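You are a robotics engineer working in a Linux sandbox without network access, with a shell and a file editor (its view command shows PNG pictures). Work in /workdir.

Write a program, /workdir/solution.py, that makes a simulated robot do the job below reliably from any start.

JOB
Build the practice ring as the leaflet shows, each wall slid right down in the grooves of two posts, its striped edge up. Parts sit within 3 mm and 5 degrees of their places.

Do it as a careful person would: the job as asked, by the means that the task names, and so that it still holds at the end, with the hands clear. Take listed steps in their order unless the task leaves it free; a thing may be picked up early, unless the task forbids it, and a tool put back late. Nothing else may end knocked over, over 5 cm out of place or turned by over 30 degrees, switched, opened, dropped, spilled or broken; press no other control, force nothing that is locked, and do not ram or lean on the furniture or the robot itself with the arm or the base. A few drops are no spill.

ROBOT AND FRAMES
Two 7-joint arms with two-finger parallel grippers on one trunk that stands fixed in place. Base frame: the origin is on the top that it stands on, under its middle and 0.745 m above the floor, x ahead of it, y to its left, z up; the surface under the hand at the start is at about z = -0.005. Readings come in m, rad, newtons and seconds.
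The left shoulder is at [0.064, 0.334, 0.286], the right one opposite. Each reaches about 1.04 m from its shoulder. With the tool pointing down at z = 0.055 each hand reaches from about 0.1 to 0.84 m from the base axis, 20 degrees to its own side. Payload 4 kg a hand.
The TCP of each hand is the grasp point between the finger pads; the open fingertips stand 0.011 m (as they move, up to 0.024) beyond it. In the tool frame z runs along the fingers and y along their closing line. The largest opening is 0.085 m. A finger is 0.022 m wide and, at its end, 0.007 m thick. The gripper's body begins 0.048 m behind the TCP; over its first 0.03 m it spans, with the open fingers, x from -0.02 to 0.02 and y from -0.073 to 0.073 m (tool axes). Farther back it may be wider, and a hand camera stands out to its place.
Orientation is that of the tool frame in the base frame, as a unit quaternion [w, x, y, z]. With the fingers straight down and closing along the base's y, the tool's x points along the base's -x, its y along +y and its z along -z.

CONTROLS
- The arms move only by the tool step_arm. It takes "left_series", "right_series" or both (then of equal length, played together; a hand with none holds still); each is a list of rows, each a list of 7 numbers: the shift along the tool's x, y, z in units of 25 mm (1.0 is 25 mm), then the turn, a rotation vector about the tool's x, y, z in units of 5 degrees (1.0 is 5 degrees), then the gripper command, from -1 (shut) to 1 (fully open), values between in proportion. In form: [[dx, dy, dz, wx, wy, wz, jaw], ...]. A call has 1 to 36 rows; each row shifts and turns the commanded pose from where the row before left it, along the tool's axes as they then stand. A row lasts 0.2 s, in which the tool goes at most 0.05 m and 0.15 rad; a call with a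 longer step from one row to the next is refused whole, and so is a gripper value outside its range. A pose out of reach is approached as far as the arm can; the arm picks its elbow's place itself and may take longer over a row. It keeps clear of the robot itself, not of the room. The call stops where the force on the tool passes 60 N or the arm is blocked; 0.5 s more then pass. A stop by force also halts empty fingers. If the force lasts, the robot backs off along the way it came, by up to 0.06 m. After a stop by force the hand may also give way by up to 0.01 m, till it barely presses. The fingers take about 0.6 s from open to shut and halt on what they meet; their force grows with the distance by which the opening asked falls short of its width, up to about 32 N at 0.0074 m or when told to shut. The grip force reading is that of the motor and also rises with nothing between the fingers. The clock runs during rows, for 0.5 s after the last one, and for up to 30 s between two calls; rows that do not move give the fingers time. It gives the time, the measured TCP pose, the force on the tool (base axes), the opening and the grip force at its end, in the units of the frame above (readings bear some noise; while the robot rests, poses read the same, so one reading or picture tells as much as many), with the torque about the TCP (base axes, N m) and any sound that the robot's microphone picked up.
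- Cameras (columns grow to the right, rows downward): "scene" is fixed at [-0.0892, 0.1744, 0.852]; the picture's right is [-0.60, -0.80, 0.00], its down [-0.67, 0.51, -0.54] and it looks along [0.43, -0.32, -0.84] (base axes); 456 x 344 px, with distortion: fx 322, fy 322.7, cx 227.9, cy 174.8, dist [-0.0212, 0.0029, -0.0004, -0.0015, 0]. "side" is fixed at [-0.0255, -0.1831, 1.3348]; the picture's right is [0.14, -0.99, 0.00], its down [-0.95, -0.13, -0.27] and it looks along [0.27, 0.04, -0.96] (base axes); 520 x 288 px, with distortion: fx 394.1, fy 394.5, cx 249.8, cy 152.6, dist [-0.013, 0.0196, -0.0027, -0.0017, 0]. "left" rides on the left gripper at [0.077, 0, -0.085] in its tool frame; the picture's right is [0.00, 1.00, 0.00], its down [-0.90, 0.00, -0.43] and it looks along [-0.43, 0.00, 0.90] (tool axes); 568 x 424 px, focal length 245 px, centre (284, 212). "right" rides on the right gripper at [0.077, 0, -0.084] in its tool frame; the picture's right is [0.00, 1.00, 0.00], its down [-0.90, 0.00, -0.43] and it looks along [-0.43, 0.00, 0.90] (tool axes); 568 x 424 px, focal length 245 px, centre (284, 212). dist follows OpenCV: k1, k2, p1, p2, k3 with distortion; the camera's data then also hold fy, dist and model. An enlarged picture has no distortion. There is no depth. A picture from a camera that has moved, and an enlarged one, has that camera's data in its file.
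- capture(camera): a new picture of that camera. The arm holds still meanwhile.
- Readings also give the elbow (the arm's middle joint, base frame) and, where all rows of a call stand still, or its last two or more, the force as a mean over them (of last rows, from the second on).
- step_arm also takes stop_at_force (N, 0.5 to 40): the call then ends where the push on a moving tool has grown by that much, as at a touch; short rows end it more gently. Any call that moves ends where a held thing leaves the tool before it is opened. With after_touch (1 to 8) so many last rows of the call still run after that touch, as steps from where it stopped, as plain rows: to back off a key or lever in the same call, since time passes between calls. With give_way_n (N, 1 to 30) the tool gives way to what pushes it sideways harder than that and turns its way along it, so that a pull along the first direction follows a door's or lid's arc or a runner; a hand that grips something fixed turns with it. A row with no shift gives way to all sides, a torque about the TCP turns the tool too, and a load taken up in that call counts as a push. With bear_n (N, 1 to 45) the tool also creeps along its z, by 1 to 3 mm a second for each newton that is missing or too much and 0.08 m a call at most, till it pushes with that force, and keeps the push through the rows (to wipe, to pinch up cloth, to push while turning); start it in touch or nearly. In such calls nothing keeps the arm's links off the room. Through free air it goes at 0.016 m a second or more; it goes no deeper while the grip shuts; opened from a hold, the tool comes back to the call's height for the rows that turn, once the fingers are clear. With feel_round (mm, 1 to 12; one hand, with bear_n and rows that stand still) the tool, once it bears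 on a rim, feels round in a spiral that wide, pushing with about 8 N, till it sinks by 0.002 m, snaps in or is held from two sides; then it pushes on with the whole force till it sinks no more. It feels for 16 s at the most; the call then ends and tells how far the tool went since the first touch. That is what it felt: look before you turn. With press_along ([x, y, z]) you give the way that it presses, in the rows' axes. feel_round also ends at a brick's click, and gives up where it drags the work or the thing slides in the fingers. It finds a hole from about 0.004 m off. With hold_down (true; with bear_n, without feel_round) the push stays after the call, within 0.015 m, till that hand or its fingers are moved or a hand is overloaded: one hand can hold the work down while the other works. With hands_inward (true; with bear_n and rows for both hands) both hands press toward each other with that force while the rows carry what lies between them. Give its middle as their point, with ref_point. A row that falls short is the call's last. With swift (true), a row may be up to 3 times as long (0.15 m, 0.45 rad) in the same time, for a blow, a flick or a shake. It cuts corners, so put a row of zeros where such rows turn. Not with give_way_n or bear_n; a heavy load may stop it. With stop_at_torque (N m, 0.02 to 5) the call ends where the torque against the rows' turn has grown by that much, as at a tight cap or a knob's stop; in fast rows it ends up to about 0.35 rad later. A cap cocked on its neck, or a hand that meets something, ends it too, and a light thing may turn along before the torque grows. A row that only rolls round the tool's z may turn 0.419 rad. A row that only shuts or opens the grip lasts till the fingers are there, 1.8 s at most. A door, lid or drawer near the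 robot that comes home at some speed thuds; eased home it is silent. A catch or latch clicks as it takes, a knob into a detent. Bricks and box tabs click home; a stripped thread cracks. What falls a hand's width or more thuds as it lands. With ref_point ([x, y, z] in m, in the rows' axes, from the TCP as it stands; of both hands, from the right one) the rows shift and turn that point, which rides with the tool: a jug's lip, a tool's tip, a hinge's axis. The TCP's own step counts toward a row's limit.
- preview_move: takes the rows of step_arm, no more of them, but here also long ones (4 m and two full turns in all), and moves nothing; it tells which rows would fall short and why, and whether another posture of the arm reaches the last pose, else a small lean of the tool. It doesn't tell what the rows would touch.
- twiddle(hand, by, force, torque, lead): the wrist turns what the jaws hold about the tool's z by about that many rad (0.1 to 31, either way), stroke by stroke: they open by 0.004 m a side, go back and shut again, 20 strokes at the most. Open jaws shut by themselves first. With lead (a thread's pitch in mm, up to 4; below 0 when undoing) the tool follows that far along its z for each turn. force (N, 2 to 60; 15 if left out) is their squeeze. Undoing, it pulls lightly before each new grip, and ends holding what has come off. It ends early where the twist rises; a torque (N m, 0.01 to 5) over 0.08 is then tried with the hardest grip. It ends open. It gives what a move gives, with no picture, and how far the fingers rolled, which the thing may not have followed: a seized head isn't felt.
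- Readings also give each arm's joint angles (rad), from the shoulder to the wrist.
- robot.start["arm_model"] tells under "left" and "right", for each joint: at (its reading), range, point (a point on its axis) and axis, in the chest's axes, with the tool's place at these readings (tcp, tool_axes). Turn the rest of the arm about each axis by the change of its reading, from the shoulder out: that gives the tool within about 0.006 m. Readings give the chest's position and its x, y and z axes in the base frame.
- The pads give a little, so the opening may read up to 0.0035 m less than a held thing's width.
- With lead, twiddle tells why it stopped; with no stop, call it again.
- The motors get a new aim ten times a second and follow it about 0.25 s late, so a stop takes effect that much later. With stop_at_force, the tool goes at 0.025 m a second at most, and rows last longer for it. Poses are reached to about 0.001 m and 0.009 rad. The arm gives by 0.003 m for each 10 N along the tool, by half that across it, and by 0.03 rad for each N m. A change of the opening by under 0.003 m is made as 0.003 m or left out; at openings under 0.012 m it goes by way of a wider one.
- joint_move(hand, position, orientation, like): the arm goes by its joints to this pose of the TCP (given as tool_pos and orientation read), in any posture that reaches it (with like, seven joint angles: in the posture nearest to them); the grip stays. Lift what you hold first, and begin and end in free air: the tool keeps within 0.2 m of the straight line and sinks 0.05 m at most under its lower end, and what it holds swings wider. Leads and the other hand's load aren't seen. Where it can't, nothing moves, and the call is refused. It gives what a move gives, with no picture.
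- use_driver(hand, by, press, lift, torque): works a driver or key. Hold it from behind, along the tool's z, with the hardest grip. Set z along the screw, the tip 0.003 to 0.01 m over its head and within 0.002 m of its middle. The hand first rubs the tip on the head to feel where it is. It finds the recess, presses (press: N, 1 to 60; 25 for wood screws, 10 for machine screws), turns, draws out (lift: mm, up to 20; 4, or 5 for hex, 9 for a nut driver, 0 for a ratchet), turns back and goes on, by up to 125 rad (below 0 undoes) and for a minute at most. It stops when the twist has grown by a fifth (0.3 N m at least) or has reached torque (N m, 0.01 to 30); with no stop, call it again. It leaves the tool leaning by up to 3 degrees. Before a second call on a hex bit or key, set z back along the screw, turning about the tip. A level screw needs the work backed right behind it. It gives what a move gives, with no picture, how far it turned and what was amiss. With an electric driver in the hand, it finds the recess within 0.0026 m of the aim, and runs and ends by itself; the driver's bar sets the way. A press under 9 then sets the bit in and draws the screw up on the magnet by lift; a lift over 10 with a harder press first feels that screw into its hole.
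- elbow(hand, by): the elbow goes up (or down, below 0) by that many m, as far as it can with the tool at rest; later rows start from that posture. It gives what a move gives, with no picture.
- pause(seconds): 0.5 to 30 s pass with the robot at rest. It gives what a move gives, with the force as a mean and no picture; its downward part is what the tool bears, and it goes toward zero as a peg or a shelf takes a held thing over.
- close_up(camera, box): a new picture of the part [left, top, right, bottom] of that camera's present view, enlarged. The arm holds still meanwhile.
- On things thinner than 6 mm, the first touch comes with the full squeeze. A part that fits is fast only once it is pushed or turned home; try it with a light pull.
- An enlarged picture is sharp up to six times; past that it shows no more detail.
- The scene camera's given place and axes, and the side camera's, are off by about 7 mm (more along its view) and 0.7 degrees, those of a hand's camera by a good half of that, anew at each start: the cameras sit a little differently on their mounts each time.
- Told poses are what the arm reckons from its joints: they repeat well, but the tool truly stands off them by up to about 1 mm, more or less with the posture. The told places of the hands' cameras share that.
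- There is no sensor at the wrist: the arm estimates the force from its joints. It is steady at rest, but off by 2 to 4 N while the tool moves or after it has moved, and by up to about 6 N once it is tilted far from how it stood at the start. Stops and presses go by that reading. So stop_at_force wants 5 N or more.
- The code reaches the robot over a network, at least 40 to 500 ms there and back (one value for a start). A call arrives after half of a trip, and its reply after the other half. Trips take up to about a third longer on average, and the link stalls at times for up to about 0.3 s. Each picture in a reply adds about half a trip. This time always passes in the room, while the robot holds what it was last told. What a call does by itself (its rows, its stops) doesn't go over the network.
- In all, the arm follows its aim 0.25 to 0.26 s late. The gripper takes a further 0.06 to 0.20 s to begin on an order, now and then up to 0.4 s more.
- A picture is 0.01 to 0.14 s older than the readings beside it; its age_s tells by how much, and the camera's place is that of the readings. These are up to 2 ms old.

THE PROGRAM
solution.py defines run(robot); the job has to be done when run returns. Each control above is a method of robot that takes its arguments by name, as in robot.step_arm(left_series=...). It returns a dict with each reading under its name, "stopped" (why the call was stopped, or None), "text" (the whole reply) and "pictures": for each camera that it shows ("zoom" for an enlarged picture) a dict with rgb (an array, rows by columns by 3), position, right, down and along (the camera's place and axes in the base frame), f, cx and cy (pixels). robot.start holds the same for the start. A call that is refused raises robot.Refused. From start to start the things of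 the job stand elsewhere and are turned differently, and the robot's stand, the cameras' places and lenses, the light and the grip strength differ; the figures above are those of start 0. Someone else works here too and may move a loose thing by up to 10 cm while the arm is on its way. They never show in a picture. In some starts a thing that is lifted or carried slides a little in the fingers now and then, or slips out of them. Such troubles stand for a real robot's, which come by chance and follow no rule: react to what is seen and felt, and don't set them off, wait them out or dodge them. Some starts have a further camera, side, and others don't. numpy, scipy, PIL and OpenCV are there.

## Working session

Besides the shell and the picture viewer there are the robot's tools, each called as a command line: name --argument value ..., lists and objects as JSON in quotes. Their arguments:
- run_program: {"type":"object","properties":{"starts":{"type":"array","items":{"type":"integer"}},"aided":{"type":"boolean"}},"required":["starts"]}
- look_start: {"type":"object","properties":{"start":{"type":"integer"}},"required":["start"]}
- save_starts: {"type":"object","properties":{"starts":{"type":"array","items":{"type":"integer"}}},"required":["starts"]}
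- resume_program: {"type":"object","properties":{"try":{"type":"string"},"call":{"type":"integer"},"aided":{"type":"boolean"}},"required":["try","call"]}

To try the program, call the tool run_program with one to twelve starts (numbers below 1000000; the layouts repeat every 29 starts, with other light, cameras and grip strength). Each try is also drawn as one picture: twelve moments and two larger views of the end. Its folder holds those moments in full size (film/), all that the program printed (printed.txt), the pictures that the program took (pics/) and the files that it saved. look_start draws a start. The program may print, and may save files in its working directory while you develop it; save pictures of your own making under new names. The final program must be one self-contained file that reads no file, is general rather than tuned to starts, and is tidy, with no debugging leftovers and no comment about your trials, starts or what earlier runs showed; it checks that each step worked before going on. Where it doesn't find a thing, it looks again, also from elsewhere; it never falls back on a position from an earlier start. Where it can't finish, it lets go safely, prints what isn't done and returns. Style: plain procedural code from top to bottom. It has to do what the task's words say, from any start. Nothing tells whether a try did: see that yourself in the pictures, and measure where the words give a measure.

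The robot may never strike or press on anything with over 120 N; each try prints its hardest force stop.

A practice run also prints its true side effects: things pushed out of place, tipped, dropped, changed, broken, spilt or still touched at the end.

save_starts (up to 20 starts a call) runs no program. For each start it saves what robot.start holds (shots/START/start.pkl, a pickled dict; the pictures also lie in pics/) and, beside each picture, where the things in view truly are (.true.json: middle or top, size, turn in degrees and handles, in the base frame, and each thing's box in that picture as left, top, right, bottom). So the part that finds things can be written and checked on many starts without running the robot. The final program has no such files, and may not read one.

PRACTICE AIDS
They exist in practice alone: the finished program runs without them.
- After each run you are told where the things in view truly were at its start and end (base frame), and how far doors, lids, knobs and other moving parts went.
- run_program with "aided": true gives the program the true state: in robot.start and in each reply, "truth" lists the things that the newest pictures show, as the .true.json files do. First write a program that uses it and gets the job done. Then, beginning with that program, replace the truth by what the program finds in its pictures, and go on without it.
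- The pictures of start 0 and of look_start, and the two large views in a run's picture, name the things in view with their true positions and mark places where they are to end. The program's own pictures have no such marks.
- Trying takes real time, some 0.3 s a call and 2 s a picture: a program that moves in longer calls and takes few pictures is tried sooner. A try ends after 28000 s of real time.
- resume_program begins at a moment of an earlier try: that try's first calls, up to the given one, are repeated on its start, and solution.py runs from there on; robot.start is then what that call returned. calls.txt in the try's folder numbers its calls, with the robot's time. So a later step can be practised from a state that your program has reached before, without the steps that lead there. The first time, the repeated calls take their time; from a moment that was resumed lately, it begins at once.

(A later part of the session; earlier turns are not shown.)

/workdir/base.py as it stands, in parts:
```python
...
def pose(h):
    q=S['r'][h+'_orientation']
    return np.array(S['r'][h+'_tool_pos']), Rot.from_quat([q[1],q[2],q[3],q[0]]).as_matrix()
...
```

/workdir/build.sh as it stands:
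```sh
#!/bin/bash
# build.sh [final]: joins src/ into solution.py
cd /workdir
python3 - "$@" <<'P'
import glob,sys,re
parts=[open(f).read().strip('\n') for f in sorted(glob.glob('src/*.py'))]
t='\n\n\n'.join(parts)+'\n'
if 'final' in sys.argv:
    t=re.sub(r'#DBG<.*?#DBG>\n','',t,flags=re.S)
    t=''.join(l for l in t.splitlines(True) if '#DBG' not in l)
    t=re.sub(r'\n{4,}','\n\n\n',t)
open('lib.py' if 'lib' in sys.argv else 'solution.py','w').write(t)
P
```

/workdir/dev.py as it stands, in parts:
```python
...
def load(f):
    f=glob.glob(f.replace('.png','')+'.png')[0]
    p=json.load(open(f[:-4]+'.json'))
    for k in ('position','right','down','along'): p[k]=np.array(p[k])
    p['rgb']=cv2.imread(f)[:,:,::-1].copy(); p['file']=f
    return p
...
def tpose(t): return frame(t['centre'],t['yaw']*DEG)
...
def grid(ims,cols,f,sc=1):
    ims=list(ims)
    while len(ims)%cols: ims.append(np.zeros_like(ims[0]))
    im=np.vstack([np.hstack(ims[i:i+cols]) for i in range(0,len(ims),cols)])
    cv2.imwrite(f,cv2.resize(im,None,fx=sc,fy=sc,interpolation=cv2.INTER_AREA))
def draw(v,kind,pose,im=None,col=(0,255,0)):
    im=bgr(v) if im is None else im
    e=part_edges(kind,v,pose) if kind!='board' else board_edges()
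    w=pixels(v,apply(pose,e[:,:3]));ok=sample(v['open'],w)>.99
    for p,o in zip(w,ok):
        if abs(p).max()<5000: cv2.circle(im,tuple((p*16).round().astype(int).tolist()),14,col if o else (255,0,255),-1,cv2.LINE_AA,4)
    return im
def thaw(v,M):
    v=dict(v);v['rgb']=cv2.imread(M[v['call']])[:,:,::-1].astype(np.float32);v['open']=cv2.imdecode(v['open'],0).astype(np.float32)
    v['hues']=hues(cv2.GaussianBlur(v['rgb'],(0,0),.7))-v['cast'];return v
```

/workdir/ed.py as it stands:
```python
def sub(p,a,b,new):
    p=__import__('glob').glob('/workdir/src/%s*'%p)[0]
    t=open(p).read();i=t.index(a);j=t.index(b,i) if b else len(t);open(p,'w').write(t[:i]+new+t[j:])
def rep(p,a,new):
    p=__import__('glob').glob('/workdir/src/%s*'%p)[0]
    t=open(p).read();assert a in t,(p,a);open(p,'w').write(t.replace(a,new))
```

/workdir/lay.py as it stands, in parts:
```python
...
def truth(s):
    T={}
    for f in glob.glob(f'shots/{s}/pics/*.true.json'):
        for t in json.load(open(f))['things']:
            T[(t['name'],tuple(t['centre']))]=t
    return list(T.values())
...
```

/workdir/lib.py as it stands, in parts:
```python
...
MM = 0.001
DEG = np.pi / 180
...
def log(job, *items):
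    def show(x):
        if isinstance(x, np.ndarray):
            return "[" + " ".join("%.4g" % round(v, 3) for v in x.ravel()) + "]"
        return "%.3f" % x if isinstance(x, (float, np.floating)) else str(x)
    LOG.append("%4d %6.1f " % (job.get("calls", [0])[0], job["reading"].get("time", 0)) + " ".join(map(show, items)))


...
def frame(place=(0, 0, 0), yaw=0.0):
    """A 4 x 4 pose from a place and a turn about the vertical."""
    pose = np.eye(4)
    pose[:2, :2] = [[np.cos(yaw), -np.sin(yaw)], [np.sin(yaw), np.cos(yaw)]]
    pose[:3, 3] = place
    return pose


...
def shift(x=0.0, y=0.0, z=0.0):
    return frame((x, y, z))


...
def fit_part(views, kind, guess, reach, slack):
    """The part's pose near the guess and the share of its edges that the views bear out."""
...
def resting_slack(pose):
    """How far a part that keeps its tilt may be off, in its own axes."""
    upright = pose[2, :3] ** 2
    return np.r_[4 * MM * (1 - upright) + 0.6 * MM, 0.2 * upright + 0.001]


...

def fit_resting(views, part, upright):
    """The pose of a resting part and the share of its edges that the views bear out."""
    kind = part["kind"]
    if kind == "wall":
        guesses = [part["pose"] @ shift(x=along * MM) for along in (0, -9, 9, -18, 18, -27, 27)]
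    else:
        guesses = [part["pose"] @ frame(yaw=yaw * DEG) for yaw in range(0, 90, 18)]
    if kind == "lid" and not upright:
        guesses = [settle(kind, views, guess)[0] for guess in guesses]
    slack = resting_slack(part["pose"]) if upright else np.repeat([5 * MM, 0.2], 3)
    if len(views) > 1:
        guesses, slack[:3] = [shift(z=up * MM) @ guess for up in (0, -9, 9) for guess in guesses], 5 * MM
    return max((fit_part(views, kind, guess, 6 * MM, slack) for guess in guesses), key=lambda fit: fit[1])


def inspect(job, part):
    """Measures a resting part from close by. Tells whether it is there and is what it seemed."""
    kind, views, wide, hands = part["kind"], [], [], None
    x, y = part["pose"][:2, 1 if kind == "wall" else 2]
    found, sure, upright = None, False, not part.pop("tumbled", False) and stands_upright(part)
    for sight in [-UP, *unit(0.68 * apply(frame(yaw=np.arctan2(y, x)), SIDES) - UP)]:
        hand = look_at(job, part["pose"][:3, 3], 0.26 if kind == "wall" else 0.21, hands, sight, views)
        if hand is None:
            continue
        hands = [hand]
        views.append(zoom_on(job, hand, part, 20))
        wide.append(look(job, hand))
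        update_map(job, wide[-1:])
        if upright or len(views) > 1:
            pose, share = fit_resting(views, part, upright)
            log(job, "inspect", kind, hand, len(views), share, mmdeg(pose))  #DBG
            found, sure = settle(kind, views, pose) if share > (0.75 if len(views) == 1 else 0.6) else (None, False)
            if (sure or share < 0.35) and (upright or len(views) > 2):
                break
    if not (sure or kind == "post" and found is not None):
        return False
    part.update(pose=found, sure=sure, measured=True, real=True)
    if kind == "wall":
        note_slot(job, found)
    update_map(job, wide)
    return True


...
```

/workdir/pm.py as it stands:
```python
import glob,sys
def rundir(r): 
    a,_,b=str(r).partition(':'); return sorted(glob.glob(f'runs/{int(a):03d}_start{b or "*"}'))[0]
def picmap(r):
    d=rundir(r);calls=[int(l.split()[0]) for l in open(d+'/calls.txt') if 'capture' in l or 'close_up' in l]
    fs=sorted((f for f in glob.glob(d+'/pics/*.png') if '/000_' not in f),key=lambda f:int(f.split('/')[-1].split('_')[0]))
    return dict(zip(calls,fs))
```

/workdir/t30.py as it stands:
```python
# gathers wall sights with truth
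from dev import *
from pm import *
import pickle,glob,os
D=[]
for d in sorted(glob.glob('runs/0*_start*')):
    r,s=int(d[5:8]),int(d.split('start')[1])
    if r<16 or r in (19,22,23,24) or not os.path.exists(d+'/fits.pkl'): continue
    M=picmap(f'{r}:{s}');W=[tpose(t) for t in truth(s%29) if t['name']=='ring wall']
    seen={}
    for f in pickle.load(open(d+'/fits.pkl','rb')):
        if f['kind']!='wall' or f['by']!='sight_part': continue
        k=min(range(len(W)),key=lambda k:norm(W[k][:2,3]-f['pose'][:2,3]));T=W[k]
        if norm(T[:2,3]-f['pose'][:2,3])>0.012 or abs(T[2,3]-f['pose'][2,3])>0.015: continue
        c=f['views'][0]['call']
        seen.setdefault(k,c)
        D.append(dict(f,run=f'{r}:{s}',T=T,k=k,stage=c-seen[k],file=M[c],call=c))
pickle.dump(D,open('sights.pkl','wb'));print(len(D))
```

View /workdir/v/a.png

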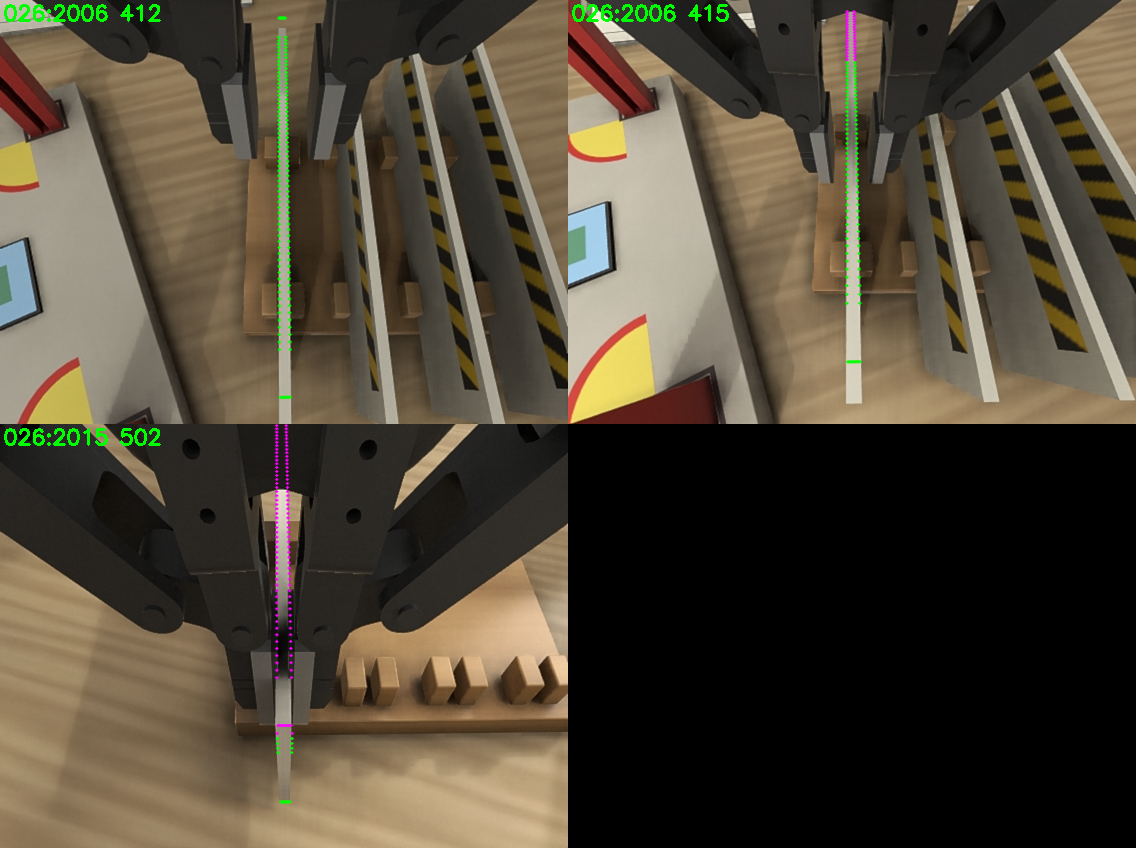

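```bash
cd /workdir && python3 t30.py && cat > t34.py <<'P'
from dev import *
import pickle,sys
D=pickle.load(open('sights.pkl','rb'))
E={}
for f in D:
    if f['stage']>0: continue
    v=thaw(f['views'][0],{f['call']:f['file']})
    for inj in (0,4,-4,7,-7,11,-11):
        g=f['guess']@shift(x=inj*MM)
        fits=[lib.fit_part([v],'wall',g@shift(x=a*MM),f['reach'],f['slack']) for a in (0,-5,5,-10,10)]
        for name,(p,s) in (('one',fits[0]),('wide',max(fits,key=lambda fit:fit[1]-3*norm((fit[0]-g)[:3,3])))):
            e=(p[:3,3]-f['T'][:3,3])@p[:3,0]*1000
            E.setdefault((inj,name),[]).append(e)
            if name=='wide' and abs(e)>2 and inj in (0,7,-7): print(inj,f['run'],f['call'],round(e,1),[round(float(x[1]),2) for x in fits])
for k,e in E.items(): e=np.abs(e);print(k,len(e),(e>2).sum(),e.max().round(1),np.median(e).round(2))
P
python3 t34.py; cat > t35.py <<'P'
from dev import *
from pm import *
import pickle
M=picmap('26:2006')
f=[f for f in pickle.load(open(rundir('26:2006')+'/fits.pkl','rb')) if f['kind']=='wall' and len(f['views'])==2][0]
V=[thaw(v,M) for v in f['views']]
g=frame((0.566,-0.612,0.03874),19.5*DEG);sl=resting_slack(g);sl[:3]=5*MM
for up in (0,-9,9):
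    print([(round(float((inv(g)@p)[0,3]*1000),1),round(float(s),2)) for p,s in (lib.fit_part(V,'wall',shift(z=up*MM)@g@shift(x=a*MM),6*MM,sl) for a in (0,-9,9,-18,18,-27,27))])
grid([draw(v,'wall',p) for p in (f['pose'],g) for v in V],2,'v/a.png')
P
python3 t35.py
```

```text
799
-7 16:14 324 -2.6 [0.87, 0.69, 0.89, 0.73, 0.89]
7 16:21 350 11.9 [0.86, 0.86, 0.87, 0.86, 0.88]
-7 16:22 455 -6.1 [0.93, 0.93, 0.94, 0.93, 0.86]
7 16:23 419 12.5 [0.83, 0.88, 0.93, 0.88, 0.91]
7 17:13 499 14.9 [0.74, 0.77, 0.92, 0.81, 0.93]
7 17:20 445 14.0 [0.93, 1.0, 1.0, 0.95, 1.0]
7 17:20 479 10.2 [0.8, 0.94, 0.93, 0.92, 0.92]
7 17:27 688 7.2 [0.93, 0.94, 0.93, 0.94, 0.91]
7 17:28 363 17.1 [0.88, 0.89, 0.94, 0.86, 0.95]
7 17:28 391 11.7 [0.93, 1.0, 1.0, 0.93, 0.93]
0 17:28 420 -11.0 [0.71, 0.72, 0.7, 0.82, 0.69]
-7 17:28 420 -18.0 [0.71, 0.82, 0.72, 0.84, 0.81]
0 18:31 1073 5.1 [0.49, 0.5, 0.43, 0.5, 0.55]
7 18:31 1073 15.8 [0.6, 0.49, 0.82, 0.52, 0.82]
-7 18:31 1073 -2.9 [0.5, 0.42, 0.53, 0.4, 0.43]
0 20:60 386 4.6 [0.89, 0.78, 0.94, 0.71, 0.94]
7 20:60 386 4.7 [0.94, 0.89, 0.9, 0.78, 0.9]
-7 20:60 386 4.6 [0.76, 0.66, 0.8, 0.72, 0.94]
7 20:62 531 2.1 [0.78, 0.83, 0.78, 0.81, 0.68]
7 20:65 493 2.7 [0.85, 0.91, 0.86, 0.8, 0.86]
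-7 25:1024 408 -11.6 [0.81, 0.93, 0.9, 0.92, 0.84]
0 25:1028 470 -5.6 [0.78, 0.85, 0.76, 0.78, 0.76]
7 25:1028 470 14.3 [0.66, 0.75, 0.88, 0.85, 0.88]
-7 25:1028 470 -5.6 [0.85, 0.78, 0.78, 0.75, 0.74]
7 25:1028 509 16.5 [0.78, 0.88, 0.81, 0.83, 0.99]
7 26:1028 817 13.2 [0.73, 0.69, 0.91, 0.86, 0.91]
-7 26:1028 817 -3.2 [0.73, 0.79, 0.86, 0.76, 0.72]
7 26:1028 845 14.7 [0.7, 0.9, 0.96, 0.86, 0.96]
7 26:2002 785 7.0 [0.92, 0.94, 0.87, 0.81, 0.87]
7 26:2005 448 16.5 [0.77, 0.86, 0.82, 0.86, 0.92]
-7 26:2005 448 -9.5 [0.77, 0.86, 0.86, 0.81, 0.86]
7 26:2008 394 9.5 [0.86, 0.85, 0.86, 0.68, 0.77]
-7 26:2008 394 -12.4 [0.71, 0.87, 0.76, 0.86, 0.81]
0 26:2008 423 2.9 [0.85, 0.72, 0.86, 0.76, 0.78]
-7 26:2008 423 2.9 [0.72, 0.76, 0.85, 0.86, 0.86]
-7 26:2015 402 -9.5 [0.84, 0.9, 0.89, 0.86, 0.77]
(0, 'one') 224 1 7.8 0.32
(0, 'wide') 224 5 11.0 0.32
(4, 'one') 224 61 8.0 0.63
(4, 'wide') 224 13 17.0 0.34
(-4, 'one') 224 82 8.0 0.86
(-4, 'wide') 224 10 15.0 0.34
(7, 'one') 224 203 15.8 6.69
(7, 'wide') 224 19 17.1 0.37
(-7, 'one') 224 199 11.4 6.09
(-7, 'wide') 224 12 18.0 0.33
(11, 'one') 224 224 16.4 10.64
(11, 'wide') 224 28 21.1 0.38
(-11, 'one') 224 223 15.7 9.71
(-11, 'wide') 224 24 17.0 0.34
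[(-1.0, 0.88), (-13.6, 0.83), (6.2, 0.88), (-14.4, 0.84), (19.4, 0.87), (-26.7, 0.82), (27.4, 0.85)]
[(-1.0, 0.88), (-1.0, 0.88), (6.2, 0.88), (-18.1, 0.86), (19.6, 0.87), (-25.5, 0.82), (28.3, 0.85)]
[(-1.0, 0.88), (-1.0, 0.88), (14.4, 0.5), (-16.1, 0.48), (16.8, 0.46), (-26.6, 0.82), (27.8, 0.47)]
```

View /workdir/v/a.png

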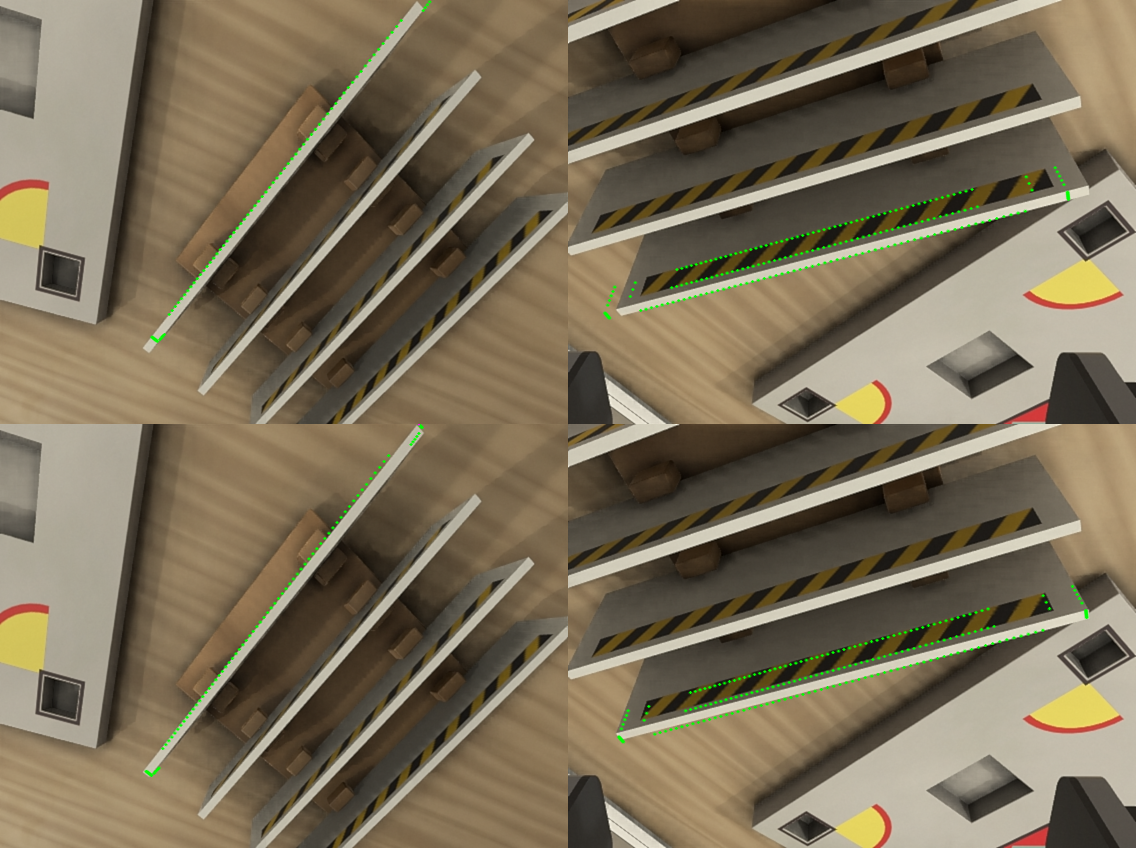

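```bash
cd /workdir && cat > t36.py <<'P'
from dev import *
from pm import *
import pickle,glob,os
D=[]
for d in sorted(glob.glob('runs/0*_start*')):
    r,s=int(d[5:8]),int(d.split('start')[1])
    if r<16 or r in (19,22,23,24) or not os.path.exists(d+'/fits.pkl'): continue
    M=picmap(f'{r}:{s}');W=[tpose(t) for t in truth(s%29) if t['name']=='ring wall']
    noted=[]
    for l in open(d+'/log.txt'):
        if 'PLAN' in l: break
        if 'noted wall' in l:
            x=np.array(l.split('[')[1].split(']')[0].split(),float);noted.append(frame(x[:3]/1000,x[5]*DEG))
    first=int(l.split()[0])
    for f in pickle.load(open(d+'/fits.pkl','rb')):
        if f['kind']!='wall' or f['by']!='<genexpr>' or f['views'][-1]['call']>first: continue
        k=min(range(len(W)),key=lambda k:abs((inv(W[k])@f['pose'])[1,3]));T=W[k]
        o=inv(T)@f['pose']
        if abs(o[1,3])>0.006 or abs(o[0,3])>.06: continue
        g=min(noted,key=lambda g:abs((inv(T)@g)[1,3])+0.1*abs((inv(T)@g)[0,3]))
        D.append(dict(f,run=f'{r}:{s}',T=T,k=k,noted=g,M={v['call']:M[v['call']] for v in f['views']},e=o[0,3]*1000))
pickle.dump(D,open('insp.pkl','wb'))
for n in (1,2,3):
    S=[f for f in D if min(len(f['views']),3)==n];e=np.array([f['e'] for f in S])
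    if len(e): print(n,len(e),e.std().round(2),[(f['run'],f['k'],round(float(f['e']),1),round(float(f['share']),2)) for f in S if abs(f['e'])>2])
print(np.percentile([f['share'] for f in D if len(f['views'])==1],[0,2,5,10,50]))
print(np.percentile([abs((inv(f['T'])@f['noted'])[0,3])*1000 for f in D if len(f['views'])==1],[50,90,98,100]))
P
python3 t36.py
```

```text
1 252 3.95 [('16:13', 3, 29.0, 0.81), ('16:13', 2, 46.2, 0.76), ('16:22', 2, -2.7, 0.84), ('20:60', 3, -12.4, 0.82), ('20:60', 2, -27.3, 0.8)]
2 250 3.51 [('16:13', 3, 29.8, 0.81), ('16:13', 2, 46.0, 0.74), ('26:2006', 0, 6.5, 0.88)]
3 27 0.57 []
[0.5753 0.8398 0.9304 0.957  1.    ]
[ 0.9994  3.1281 18.2769 77.1987]
```

```bash
cd /workdir && cat > t37.py <<'P'
from dev import *
import pickle,multiprocessing as mp,time
D=pickle.load(open('insp.pkl','rb'))
def fr(views,pose,alongs):
    guesses=[pose@shift(x=a*MM) for a in alongs];slack=resting_slack(pose)
    if len(views)>1: guesses,slack[:3]=[shift(z=up*MM)@g for up in (0,-9,9) for g in guesses],5*MM
    return max((lib.fit_part(views,'wall',g,6*MM,slack) for g in guesses),key=lambda f:f[1])
A=(0,-9,9,-18,18,-27,27);B=A+(-36,36,-45,45,-54,54)
def one(f):
    V=[thaw(v,f['M']) for v in f['views']];err=lambda p:((inv(f['T'])@p[0])[0,3]*1000,p[1],(inv(f['T'])@p[0])[1,3]*1000)
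    out={'old':err(fr(V,f['noted'],A))}
    for n,al in (('A',A),('B',B)):
        p=fr(V[:1],f['noted'],al);out[n+'1']=err(p)
        out[n+'2']=err(fr(V,p[0],(0,)) if p[1]>.9 else fr(V,f['noted'],al))
    return out
S=[f for f in D if len(f['views'])==2]
cv2.setNumThreads(1)
with mp.Pool(4) as P: R=P.map(one,S)
for n in R[0]:
    print(n,np.median([abs(r[n][0]) for r in R]).round(2),np.percentile([r[n][1] for r in R],[0,1,5]).round(2),[(f['run'],f['k'],round(float(r[n][0]),1),round(float(r[n][1]),2)) for f,r in zip(S,R) if abs(r[n][0])>2 or abs(r[n][2])>2.5])
P
OMP_NUM_THREADS=1 timeout 550 python3 t37.py
```

```text
old 0.32 [0.71 0.74 0.77] [('16:13', 3, 29.8, 0.81), ('16:13', 2, 46.0, 0.74), ('26:2006', 0, 6.5, 0.88)]
A1 0.33 [0.58 0.81 0.94] [('16:13', 3, 29.0, 0.81), ('16:13', 2, 46.2, 0.76), ('20:60', 3, -12.4, 0.82), ('20:60', 2, -27.3, 0.81)]
A2 0.31 [0.71 0.73 0.77] [('16:13', 3, 29.8, 0.81), ('16:13', 2, 46.0, 0.74)]
B1 0.33 [0.58 0.81 0.94] [('16:13', 2, 25.2, 0.76), ('20:60', 3, -12.4, 0.82), ('20:60', 2, -27.3, 0.81)]
B2 0.31 [0.71 0.73 0.77] [('16:13', 2, 25.0, 0.84)]
```

```bash
cd /workdir && python3 - <<'P'
from ed import *
rep('70','''def fit_resting(views, part, upright):
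    """The pose of a resting part and the share of its edges that the views bear out."""
    kind = part["kind"]
    if kind == "wall":
        guesses = [part["pose"] @ shift(x=along * MM) for along in (0, -9, 9, -18, 18, -27, 27)]
''','''def fit_resting(views, part, upright, good_fit):
    """The pose of a resting part and the share of its edges that the views bear out.

    It is sought from a good fit to fewer views if there is one, else from many guesses.
    """
    kind = part["kind"]
    if good_fit is not None:
        guesses = [good_fit]
    elif kind == "wall":
        guesses = [part["pose"] @ shift(x=along * MM) for along in sorted(range(-54, 55, 9), key=abs)]
''')
rep('70','''    kind, views, wide, hands = part["kind"], [], [], None
''','''    kind, views, wide, hands, good_fit = part["kind"], [], [], None, None
''')
rep('70','''            pose, share = fit_resting(views, part, upright)
''','''            pose, share = fit_resting(views, part, upright, good_fit)
            if len(views) == 1 and share > 0.9:
                good_fit = pose
''')
P
grep -n fit_resting src/* h*.py; ./build.sh && python3 -c "import solution; print([(s,s%29) for s in (2006,3016,3019,3021,3022,3024,3026,3027,3029,3032,3039,3043)])"
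```

```text
src/70_look.py:136:def fit_resting(views, part, upright, good_fit):
src/70_look.py:170:            pose, share = fit_resting(views, part, upright, good_fit)
[(2006, 5), (3016, 0), (3019, 3), (3021, 5), (3022, 6), (3024, 8), (3026, 10), (3027, 11), (3029, 13), (3032, 16), (3039, 23), (3043, 27)]
```

run_program --starts '[2006,3016,3019,3021,3024,3029,3032,3039]'

```text
start 2006: the program ran to its end; ended at 1070 s after 593 calls; force stops 0; side effects: none; picture: runs/027_start2006/film.png
truly, at the start (base frame, m): practice ring board middle [0.44, -0.444, 0.018], turned -135.0 degrees; corner post middle [0.233, -0.395, 0.035], turned -31.0 degrees; ring wall middle [0.566, -0.613, 0.038], turned 19.0 degrees; corner post middle [0.223, -0.332, 0.035], turned 130.0 degrees; ring wall middle [0.578, -0.647, 0.038], turned 19.0 degrees; corner post middle [0.338, -0.27, 0.035], turned -27.0 degrees; ring wall middle [0.589, -0.681, 0.038], turned 19.0 degrees; corner post middle [0.282, -0.256, 0.035], turned -31.0 degrees; ring wall middle [0.601, -0.715, 0.038], turned 19.0 degrees; pit lid middle [0.439, -0.19, 0.006], turned -50.0 degrees; small yellow tyre middle [0.458, -0.075, 0.005], turned 15.0 degrees; steel thumb nut middle [0.352, -0.07, 0.005], turned 128.0 degrees; steel thumb nut middle [0.318, -0.027, 0.005], turned 128.0 degrees; white gear middle [0.283, -0.087, 0.006], turned -52.0 degrees; blue gear middle [0.22, -0.136, 0.006], turned -12.0 degrees; leaflet middle [0.381, 0.206, 0.131], turned -52.0 degrees
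truly, at the end (base frame, m): practice ring board middle [0.441, -0.444, 0.018], turned -135.0 degrees; corner post middle [0.582, -0.444, 0.039], turned 135.0 degrees; ring wall middle [0.371, -0.372, 0.044], turned 44.0 degrees; corner post middle [0.442, -0.302, 0.039], turned -135.0 degrees; ring wall middle [0.511, -0.373, 0.044], turned 135.0 degrees; corner post middle [0.44, -0.585, 0.039], turned 45.0 degrees; ring wall middle [0.369, -0.513, 0.044], turned 135.0 degrees; corner post middle [0.299, -0.443, 0.039], turned -45.0 degrees; ring wall middle [0.512, -0.514, 0.044], turned 44.0 degrees; pit lid middle [0.48, -0.483, 0.01], turned -135.0 degrees; small yellow tyre middle [0.483, -0.402, 0.023], turned -31.0 degrees
The ring is built.

start 3016: the program ran to its end; ended at 952 s after 513 calls; force stops 0; side effects: none; picture: runs/027_start3016/film.png
truly, at the start (base frame, m): practice ring board middle [0.383, -0.1, 0.011], turned -73.0 degrees; corner post middle [0.14, 0.1, 0.028], turned -128.0 degrees; ring wall middle [0.463, -0.264, 0.031], turned 1.0 degrees; corner post middle [0.041, 0.093, 0.028], turned 53.0 degrees; ring wall middle [0.464, -0.3, 0.031], turned 1.0 degrees; corner post middle [0.218, 0.038, 0.028], turned -148.0 degrees; ring wall middle [0.465, -0.336, 0.031], turned 1.0 degrees; corner post middle [0.219, 0.125, 0.028], turned -2.0 degrees; ring wall middle [0.466, -0.372, 0.031], turned 1.0 degrees; pit lid middle [0.41, 0.17, -0.001], turned -20.0 degrees; small yellow tyre middle [0.348, 0.109, -0.002], turned 100.0 degrees; leaflet middle [0.617, -0.018, 0.124], turned -75.0 degrees; steel thumb nut middle [0.316, 0.264, -0.002], turned 105.0 degrees; wall holder middle [0.464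, -0.318, 0.004], turned -89.0 degrees; steel thumb nut middle [0.302, 0.317, -0.002], turned 105.0 degrees; white gear middle [0.245, 0.276, -0.001], turned -75.0 degrees
truly, at the end (base frame, m): practice ring board middle [0.383, -0.1, 0.011], turned -73.0 degrees; corner post middle [0.258, -0.033, 0.032], turned -73.0 degrees; ring wall middle [0.413, -0.196, 0.037], turned 17.0 degrees; corner post middle [0.45, 0.025, 0.032], turned -163.0 degrees; ring wall middle [0.479, -0.072, 0.037], turned 107.0 degrees; corner post middle [0.508, -0.167, 0.032], turned 107.0 degrees; ring wall middle [0.287, -0.129, 0.037], turned -73.0 degrees; corner post middle [0.317, -0.224, 0.032], turned 17.0 degrees; ring wall middle [0.354, -0.005, 0.037], turned 17.0 degrees; pit lid middle [0.436, -0.084, 0.003], turned -73.0 degrees; small yellow tyre middle [0.366, -0.043, 0.016], turned 28.0 degrees
The ring is built.

start 3019: the program ran to its end; ended at 827 s after 498 calls; force stops 0; side effects: none; picture: runs/027_start3019/film.png
truly, at the start (base frame, m): practice ring board middle [0.288, -0.098, 0.017], turned -75.0 degrees; corner post middle [0.247, 0.077, 0.034], turned 103.0 degrees; ring wall middle [0.354, -0.291, 0.037], turned 24.0 degrees; corner post middle [0.135, 0.093, 0.034], turned -99.0 degrees; ring wall middle [0.369, -0.324, 0.037], turned 24.0 degrees; corner post middle [0.164, 0.043, 0.034], turned 173.0 degrees; ring wall middle [0.384, -0.356, 0.037], turned 24.0 degrees; corner post middle [0.059, 0.184, 0.034], turned 44.0 degrees; ring wall middle [0.399, -0.389, 0.037], turned 24.0 degrees; pit lid middle [0.307, 0.108, 0.005], turned -71.0 degrees; small yellow tyre middle [0.235, 0.196, 0.004],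 turned 4.0 degrees; leaflet middle [0.565, 0.022, 0.13], turned -77.0 degrees; wall holder middle [0.377, -0.34, 0.01], turned -66.0 degrees
truly, at the end (base frame, m): practice ring board middle [0.288, -0.098, 0.017], turned -74.0 degrees; corner post middle [0.218, -0.221, 0.038], turned 15.0 degrees; ring wall middle [0.384, -0.07, 0.043], turned -75.0 degrees; corner post middle [0.165, -0.028, 0.038], turned -74.0 degrees; ring wall middle [0.315, -0.194, 0.043], turned 16.0 degrees; corner post middle [0.411, -0.167, 0.038], turned 105.0 degrees; ring wall middle [0.261, -0.001, 0.043], turned 15.0 degrees; corner post middle [0.357, 0.026, 0.038], turned -164.0 degrees; ring wall middle [0.192, -0.125, 0.043], turned 105.0 degrees; pit lid middle [0.341, -0.083, 0.009], turned -165.0 degrees; small yellow tyre middle [0.272, -0.04, 0.022], turned -70.0 degrees
The ring is built.

start 3021: the program ran to its end; ended at 869 s after 545 calls; force stops 0; side effects: none; picture: runs/027_start3021/film.png
truly, at the start (base frame, m): practice ring board middle [0.44, -0.444, 0.014], turned -135.0 degrees; corner post middle [0.233, -0.395, 0.031], turned -31.0 degrees; ring wall middle [0.566, -0.613, 0.034], turned 19.0 degrees; corner post middle [0.223, -0.332, 0.031], turned 130.0 degrees; ring wall middle [0.578, -0.647, 0.034], turned 19.0 degrees; corner post middle [0.338, -0.27, 0.031], turned -27.0 degrees; ring wall middle [0.589, -0.681, 0.034], turned 19.0 degrees; corner post middle [0.282, -0.256, 0.031], turned -31.0 degrees; ring wall middle [0.601, -0.715, 0.034], turned 19.0 degrees; pit lid middle [0.439, -0.19, 0.002], turned -50.0 degrees; small yellow tyre middle [0.458, -0.075, 0.001], turned 15.0 degrees; steel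 thumb nut middle [0.352, -0.07, 0.001], turned 128.0 degrees; steel thumb nut middle [0.318, -0.027, 0.001], turned 128.0 degrees; leaflet middle [0.381, 0.206, 0.127], turned -52.0 degrees; white gear middle [0.283, -0.087, 0.002], turned -52.0 degrees; wall holder middle [0.584, -0.664, 0.007], turned -71.0 degrees
truly, at the end (base frame, m): practice ring board middle [0.441, -0.444, 0.014], turned -135.0 degrees; corner post middle [0.582, -0.445, 0.035], turned 135.0 degrees; ring wall middle [0.37, -0.373, 0.04], turned 45.0 degrees; corner post middle [0.441, -0.303, 0.035], turned -136.0 degrees; ring wall middle [0.37, -0.515, 0.04], turned 135.0 degrees; corner post middle [0.44, -0.586, 0.035], turned 45.0 degrees; ring wall middle [0.512, -0.374, 0.04], turned 135.0 degrees; corner post middle [0.299, -0.443, 0.035], turned -46.0 degrees; ring wall middle [0.512, -0.515, 0.04], turned 45.0 degrees; pit lid middle [0.479, -0.483, 0.006], turned -135.0 degrees; small yellow tyre middle [0.483, -0.401, 0.019], turned -65.0 degrees
The tyre slipped out of the fingers and has to be found again.
The tyre slipped out of the fingers and has to be found again.
The ring is built.

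start 3024: the program ran to its end; ended at 761 s after 468 calls; force stops 0; side effects: none; picture: runs/027_start3024/film.png
truly, at the start (base frame, m): practice ring board middle [0.517, -0.448, 0.016], turned -153.0 degrees; corner post middle [0.214, -0.35, 0.033], turned -153.0 degrees; ring wall middle [0.551, -0.678, 0.036], turned 48.0 degrees; corner post middle [0.284, -0.385, 0.033], turned -87.0 degrees; ring wall middle [0.578, -0.702, 0.036], turned 48.0 degrees; corner post middle [0.42, -0.279, 0.033], turned -143.0 degrees; ring wall middle [0.605, -0.727, 0.036], turned 48.0 degrees; corner post middle [0.368, -0.274, 0.033], turned -157.0 degrees; ring wall middle [0.631, -0.751, 0.036], turned 48.0 degrees; pit lid middle [0.451, -0.208, 0.004], turned 97.0 degrees; small yellow tyre middle [0.316, -0.25, 0.003], turned -170.0 degrees; wall holder middle [0.591, -0.714, 0.009], turned -42.0 degrees; leaflet middle [0.429, 0.157, 0.129], turned -59.0 degrees; steel thumb nut middle [0.368, -0.115, 0.003], turned 121.0 degrees; steel thumb nut middle [0.339, -0.068, 0.003], turned 121.0 degrees; leaflet middle [0.728, -0.298, 0.129], turned -56.0 degrees
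truly, at the end (base frame, m): practice ring board middle [0.517, -0.448, 0.016], turned -153.0 degrees; corner post middle [0.474, -0.583, 0.037], turned 27.0 degrees; ring wall middle [0.472, -0.359, 0.042], turned -153.0 degrees; corner post middle [0.652, -0.492, 0.037], turned 117.0 degrees; ring wall middle [0.607, -0.403, 0.042], turned -63.0 degrees; corner post middle [0.561, -0.313, 0.037], turned -153.0 degrees; ring wall middle [0.564, -0.537, 0.042], turned 27.0 degrees; corner post middle [0.383, -0.404, 0.037], turned -63.0 degrees; ring wall middle [0.429, -0.494, 0.042], turned -63.0 degrees; pit lid middle [0.543, -0.497, 0.008], turned 27.0 degrees; small yellow tyre middle [0.571, -0.421, 0.021], turned 38.0 degrees
The ring is built.

start 3029: the program ran to its end; ended at 1935 s after 1007 calls; force stops 0; side effects: none; picture: runs/027_start3029/film.png
truly, at the start (base frame, m): practice ring board middle [0.335, -0.132, 0.019], turned -106.0 degrees; corner post middle [0.162, 0.05, 0.036], turned -127.0 degrees; ring wall middle [0.281, -0.348, 0.039], turned 17.0 degrees; corner post middle [0.372, 0.2, 0.036], turned -146.0 degrees; ring wall middle [0.291, -0.382, 0.039], turned 17.0 degrees; corner post middle [0.197, 0.009, 0.036], turned -94.0 degrees; ring wall middle [0.302, -0.416, 0.039], turned 17.0 degrees; corner post middle [0.293, 0.154, 0.036], turned -58.0 degrees; ring wall middle [0.313, -0.451, 0.039], turned 17.0 degrees; pit lid middle [0.407, 0.099, 0.007], turned -157.0 degrees; small yellow tyre middle [0.495, 0.109, 0.006], turned 163.0 degrees; leaflet middle [0.591, -0.197, 0.131], turned -103.0 degrees; steel thumb nut middle [0.456, 0.214, 0.006], turned 78.0 degrees; wall holder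 middle [0.297, -0.399, 0.012], turned -73.0 degrees; white gear middle [0.399, 0.257, 0.007], turned -102.0 degrees; steel thumb nut middle [0.468, 0.267, 0.006], turned 78.0 degrees
truly, at the end (base frame, m): practice ring board middle [0.335, -0.132, 0.019], turned -106.0 degrees; corner post middle [0.212, -0.2, 0.04], turned -16.0 degrees; ring wall middle [0.432, -0.158, 0.045], turned -106.0 degrees; corner post middle [0.404, -0.255, 0.04], turned 74.0 degrees; ring wall middle [0.363, -0.035, 0.045], turned 165.0 degrees; corner post middle [0.266, -0.008, 0.04], turned -106.0 degrees; ring wall middle [0.308, -0.227, 0.045], turned -16.0 degrees; corner post middle [0.459, -0.062, 0.04], turned 164.0 degrees; ring wall middle [0.239, -0.104, 0.045], turned 74.0 degrees; pit lid middle [0.389, -0.146, 0.011], turned 164.0 degrees; small yellow tyre middle [0.352, -0.074, 0.024], turned 58.0 degrees
The lid slipped out of the fingers and has to be found again.
The post slipped out of the fingers and has to be found again.
The post slipped out of the fingers and has to be found again.
The post didn't go home and has to be gripped anew.
The post slipped out of the fingers and has to be found again.
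The ring is built.

start 3032: the program ran to its end; ended at 884 s after 496 calls; force stops 0; side effects: none; picture: runs/027_start3032/film.png
truly, at the start (base frame, m): practice ring board middle [0.362, -0.033, 0.02], turned -85.0 degrees; corner post middle [0.17, 0.069, 0.037], turned -9.0 degrees; ring wall middle [0.396, -0.218, 0.04], turned -7.0 degrees; corner post middle [0.088, 0.035, 0.037], turned 138.0 degrees; ring wall middle [0.392, -0.254, 0.04], turned -7.0 degrees; corner post middle [0.395, 0.137, 0.037], turned -168.0 degrees; ring wall middle [0.387, -0.29, 0.04], turned -7.0 degrees; corner post middle [0.236, 0.168, 0.037], turned 131.0 degrees; ring wall middle [0.383, -0.326, 0.04], turned -7.0 degrees; pit lid middle [0.301, 0.186, 0.008], turned -80.0 degrees; small yellow tyre middle [0.364, 0.213, 0.007], turned 135.0 degrees; leaflet middle [0.621, -0.047, 0.132], turned -84.0 degrees; wall holder middle [0.389, -0.272, 0.013], turned -97.0 degrees
truly, at the end (base frame, m): practice ring board middle [0.362, -0.032, 0.02], turned -85.0 degrees; corner post middle [0.454, 0.076, 0.041], turned -175.0 degrees; ring wall middle [0.462, -0.024, 0.046], turned -85.0 degrees; corner post middle [0.254, 0.059, 0.041], turned -87.0 degrees; ring wall middle [0.37, -0.131, 0.046], turned 5.0 degrees; corner post middle [0.47, -0.124, 0.041], turned 95.0 degrees; ring wall middle [0.355, 0.068, 0.046], turned -175.0 degrees; corner post middle [0.27, -0.14, 0.041], turned 5.0 degrees; ring wall middle [0.262, -0.04, 0.046], turned 94.0 degrees; pit lid middle [0.416, -0.028, 0.012], turned -176.0 degrees; small yellow tyre middle [0.357, 0.027, 0.025], turned 139.0 degrees
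The ring is built.

start 3039: the program ran to its end; ended at 877 s after 492 calls; force stops 0; side effects: none; picture: runs/027_start3039/film.png
truly, at the start (base frame, m): practice ring board middle [0.367, 0.034, 0.011], turned -100.0 degrees; corner post middle [0.177, 0.096, 0.028], turned -74.0 degrees; ring wall middle [0.243, -0.172, 0.031], turned 8.0 degrees; corner post middle [0.191, 0.196, 0.028], turned -79.0 degrees; ring wall middle [0.248, -0.207, 0.031], turned 8.0 degrees; corner post middle [0.359, 0.236, 0.028], turned 26.0 degrees; ring wall middle [0.253, -0.243, 0.031], turned 8.0 degrees; corner post middle [0.239, 0.287, 0.028], turned 170.0 degrees; ring wall middle [0.257, -0.279, 0.031], turned 8.0 degrees; pit lid middle [0.442, 0.222, -0.001], turned 10.0 degrees; small yellow tyre middle [0.53, 0.251, -0.002], turned 9.0 degrees; leaflet middle [0.629, -0.021, 0.123], turned -98.0 degrees; steel thumb nut middle [0.48, 0.373, -0.002], turned 81.0 degrees; wall holder middle [0.25, -0.225, 0.004], turned -82.0 degrees; steel thumb nut middle [0.488, 0.428, -0.002], turned 81.0 degrees; white gear middle [0.42, 0.413, -0.001], turned -99.0 degrees
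truly, at the end (base frame, m): practice ring board middle [0.367, 0.034, 0.011], turned -100.0 degrees; corner post middle [0.483, 0.115, 0.032], turned 169.0 degrees; ring wall middle [0.35, -0.065, 0.037], turned 170.0 degrees; corner post middle [0.448, -0.082, 0.032], turned 80.0 degrees; ring wall middle [0.466, 0.016, 0.037], turned -100.0 degrees; corner post middle [0.286, 0.15, 0.032], turned -100.0 degrees; ring wall middle [0.385, 0.133, 0.037], turned -10.0 degrees; corner post middle [0.251, -0.047, 0.032], turned -10.0 degrees; ring wall middle [0.269, 0.051, 0.037], turned 80.0 degrees; pit lid middle [0.422, 0.025, 0.003], turned -100.0 degrees; small yellow tyre middle [0.377, 0.094, 0.016], turned -91.0 degrees
The ring is built.
```

```bash
cd /workdir; grep -h "LOST\|PLAN\|short\|no way\|DROP\|refused" runs/027_start3029/log.txt | cut -c1-150 | head -50
```

```text
 236  423.8 PLAN lid the lid left 0.332 [407.1 99.03 7.28 0 0 23.5] [0 0 18 0 180 0]
 254  461.8 short left swing stopped (left hand): the held thing left the tool; the commanded pose is now the measured 
 254  461.8 LOST lid [0.335 -0.131 0.112]
 288  518.1 PLAN lid the lid right 0.341 [333.2 -128.9 25.14 0 -0 48.87] [0 0 18 180 -0 0]
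 320  576.7 PLAN tyre the tyre right 0.335 [495 109.8 6.33 0 -0 0] [0 0 17 0 180 0]
 353  644.8 PLAN post post 1 right 0.290 [196.8 9.21 36.55 -0 -0 -93.54] [0 0 27 127 127 0]
 378  688.3 PLAN post post 2 left 0.389 [161.6 50.48 36.47 -0 -0 -127] [0 0 27 0 180 0]
 415  765.6 PLAN post post 3 left 0.670 [371.3 200.8 36.25 0 0 -146.1] [0 1 27 121 121 -13]
 433  802.6 short left swing stopped (left hand): the held thing left the tool; the commanded pose is now the measured 
 433  802.6 LOST post [0.331 -0.132 0.142]
 473  863.0 PLAN post None left 7.904 [277.4 -138.8 27.02 -65.78 -74.4 74.45] [-0 -16 -7 -99 -99 -44]
 507  928.0 PLAN post post 3 left 0.647 [292.4 153.9 36.29 0 -0 -58.25] [0 1 27 121 121 -13]
 524  959.6 short left swing stopped (left hand): the held thing left the tool; the commanded pose is now the measured 
 524  959.6 LOST post [0.34 -0.132 0.142]
 577 1046.2 PLAN post None pass right 8.213 [388.1 -145.9 28.18 -59.28 83.43 -83.37] [0 -8 0 0 127 127]
 598 1112.3 PLAN pass post 3 left 11.455 [360 -120 183.9 -21.03 0 0.01]
 631 1183.8 refused left [0.41 -0.188 0.168] [-0.952 0.745 -0.048 1.811 1.199 0.048 -1.246] it found no way there; nothing moved
 633 1185.9 refused left [0.413 -0.221 0.166] [-1.158 0.766 -0.024 1.666 1.186 0.417 -1.596] it found no way there; nothing moved
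 635 1188.1 refused left [0.388 -0.25 0.163] [-1.363 0.787 0 1.521 1.174 0.787 -1.946] it found no way there; nothing moved
 636 1188.1 preview 3 left hand would fall short: row 1, 2, 3 (row 1: the arm would meet the robot's body; short by 0.013 m and 0.122 rad; another pos
 642 1211.3 short left the force on the tool changed by as much as was asked [-13.2 -0.07 12.97 -0.07 -0.05 0.03]
 652 1227.3 PLAN post post 4 right 0.686 [245.2 -136.8 54.61 0.11 0.25 -15.43] [1 -0 27 -179 0 19]
 684 1284.0 PLAN post post 3 left 0.854 [307.4 -190.3 54.59 0.23 -0.02 164.1] [0 1 27 121 121 -13]
 709 1330.6 short left swing stopped (left hand): the held thing left the tool; the commanded pose is now the measured 
 709 1330.6 LOST post [0.344 -0.217 0.14]
 785 1453.7 PLAN post None pass left 10.515 [249.2 -264.5 8.9 122.1 -13.82 122] [8 0 -0 -69 -69 69]
 797 1501.6 PLAN pass post 3 right 6.358 [360 120 157.8 38.57 -31.33 82.83]
 837 1588.5 PLAN wall wall 1 right 0.204 [312.7 -449.9 39.4 0.02 0 17.54] [12 -0 25 180 -0 0]
 868 1665.5 PLAN wall wall 2 right 0.496 [302.1 -415.6 39.22 0.04 0.02 17.52] [12 -0 25 180 -0 0]
 895 1727.3 PLAN wall wall 4 right 0.571 [291 -381.3 39.29 0.05 0.03 17.5] [17 -0 29 -179 0 19]
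 913 1769.9 short right the force on the tool changed by as much as was asked [1.75 -0.04 6.53 0.02 0.02 -0.05]
 922 1789.8 PLAN wall wall 3 right 3.165 [280.5 -347.1 39.06 0.05 0.04 17.5] [17 -0 29 -179 0 19]
 941 1846.5 short right the force on the tool changed by as much as was asked [1 0.74 7.64 0.29 0.05 -0.2]
```

```bash
cd /workdir && cp -r src src_v5 && ./build.sh final && python3 -c "import solution" && wc solution.py && grep -n "log(\|job_debug\|DBG\|mmdeg\|open(\|pickle\|record(" solution.py; awk 'length>120' solution.py | wc -l; python3 -m pyflakes solution.py 2>&1 | head; grep -n "#" solution.py | grep -v "# -----" | cut -c1-140; grep -n -i "start [0-9]\|trial\|earlier run\|truth" solution.py
```

```text
 1966 12125 95660 solution.py
314:    logs = np.log(np.asarray(rgb, np.float32) + 4)
956:    seen = [(middle, np.clip(np.log(value / 0.1 + 1e-6), -1, 1)) for middle, value in seen if value is not None]
0
python3.13: No module named pyflakes
20:# The robot.
31:# The kit. A part's frame lies in its middle, the board's in the middle of its top face.
32:# A post's grooves face its +x and +y; a wall runs along its x.
45:# Typical colours, used only for the direction in which colour changes across an edge.
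49:# The part of the table that is searched and mapped.
53:# Moving: clearances, the offsets tried where a part doesn't enter, and the cost that rules a plan out.
202:        # Rows count from the commanded pose, which the readings scatter around in free air.
360:# An edge model has a row for each sample: place, direction along, direction out, colour change.
393:        # The edge lies where the part's own tint ends, whatever colour lies beyond.
768:    # The room's walls may stand anywhere outside the outline of the bare table and the robot.
872:        # The foot of the near end is dim against the table, so the edge above it counts as well.
1348:        # The print looks much alike after a quarter turn, so the nearest one counts.
1729:                # With one end on top of a post it tips in the fingers, which the camera can't see.
```

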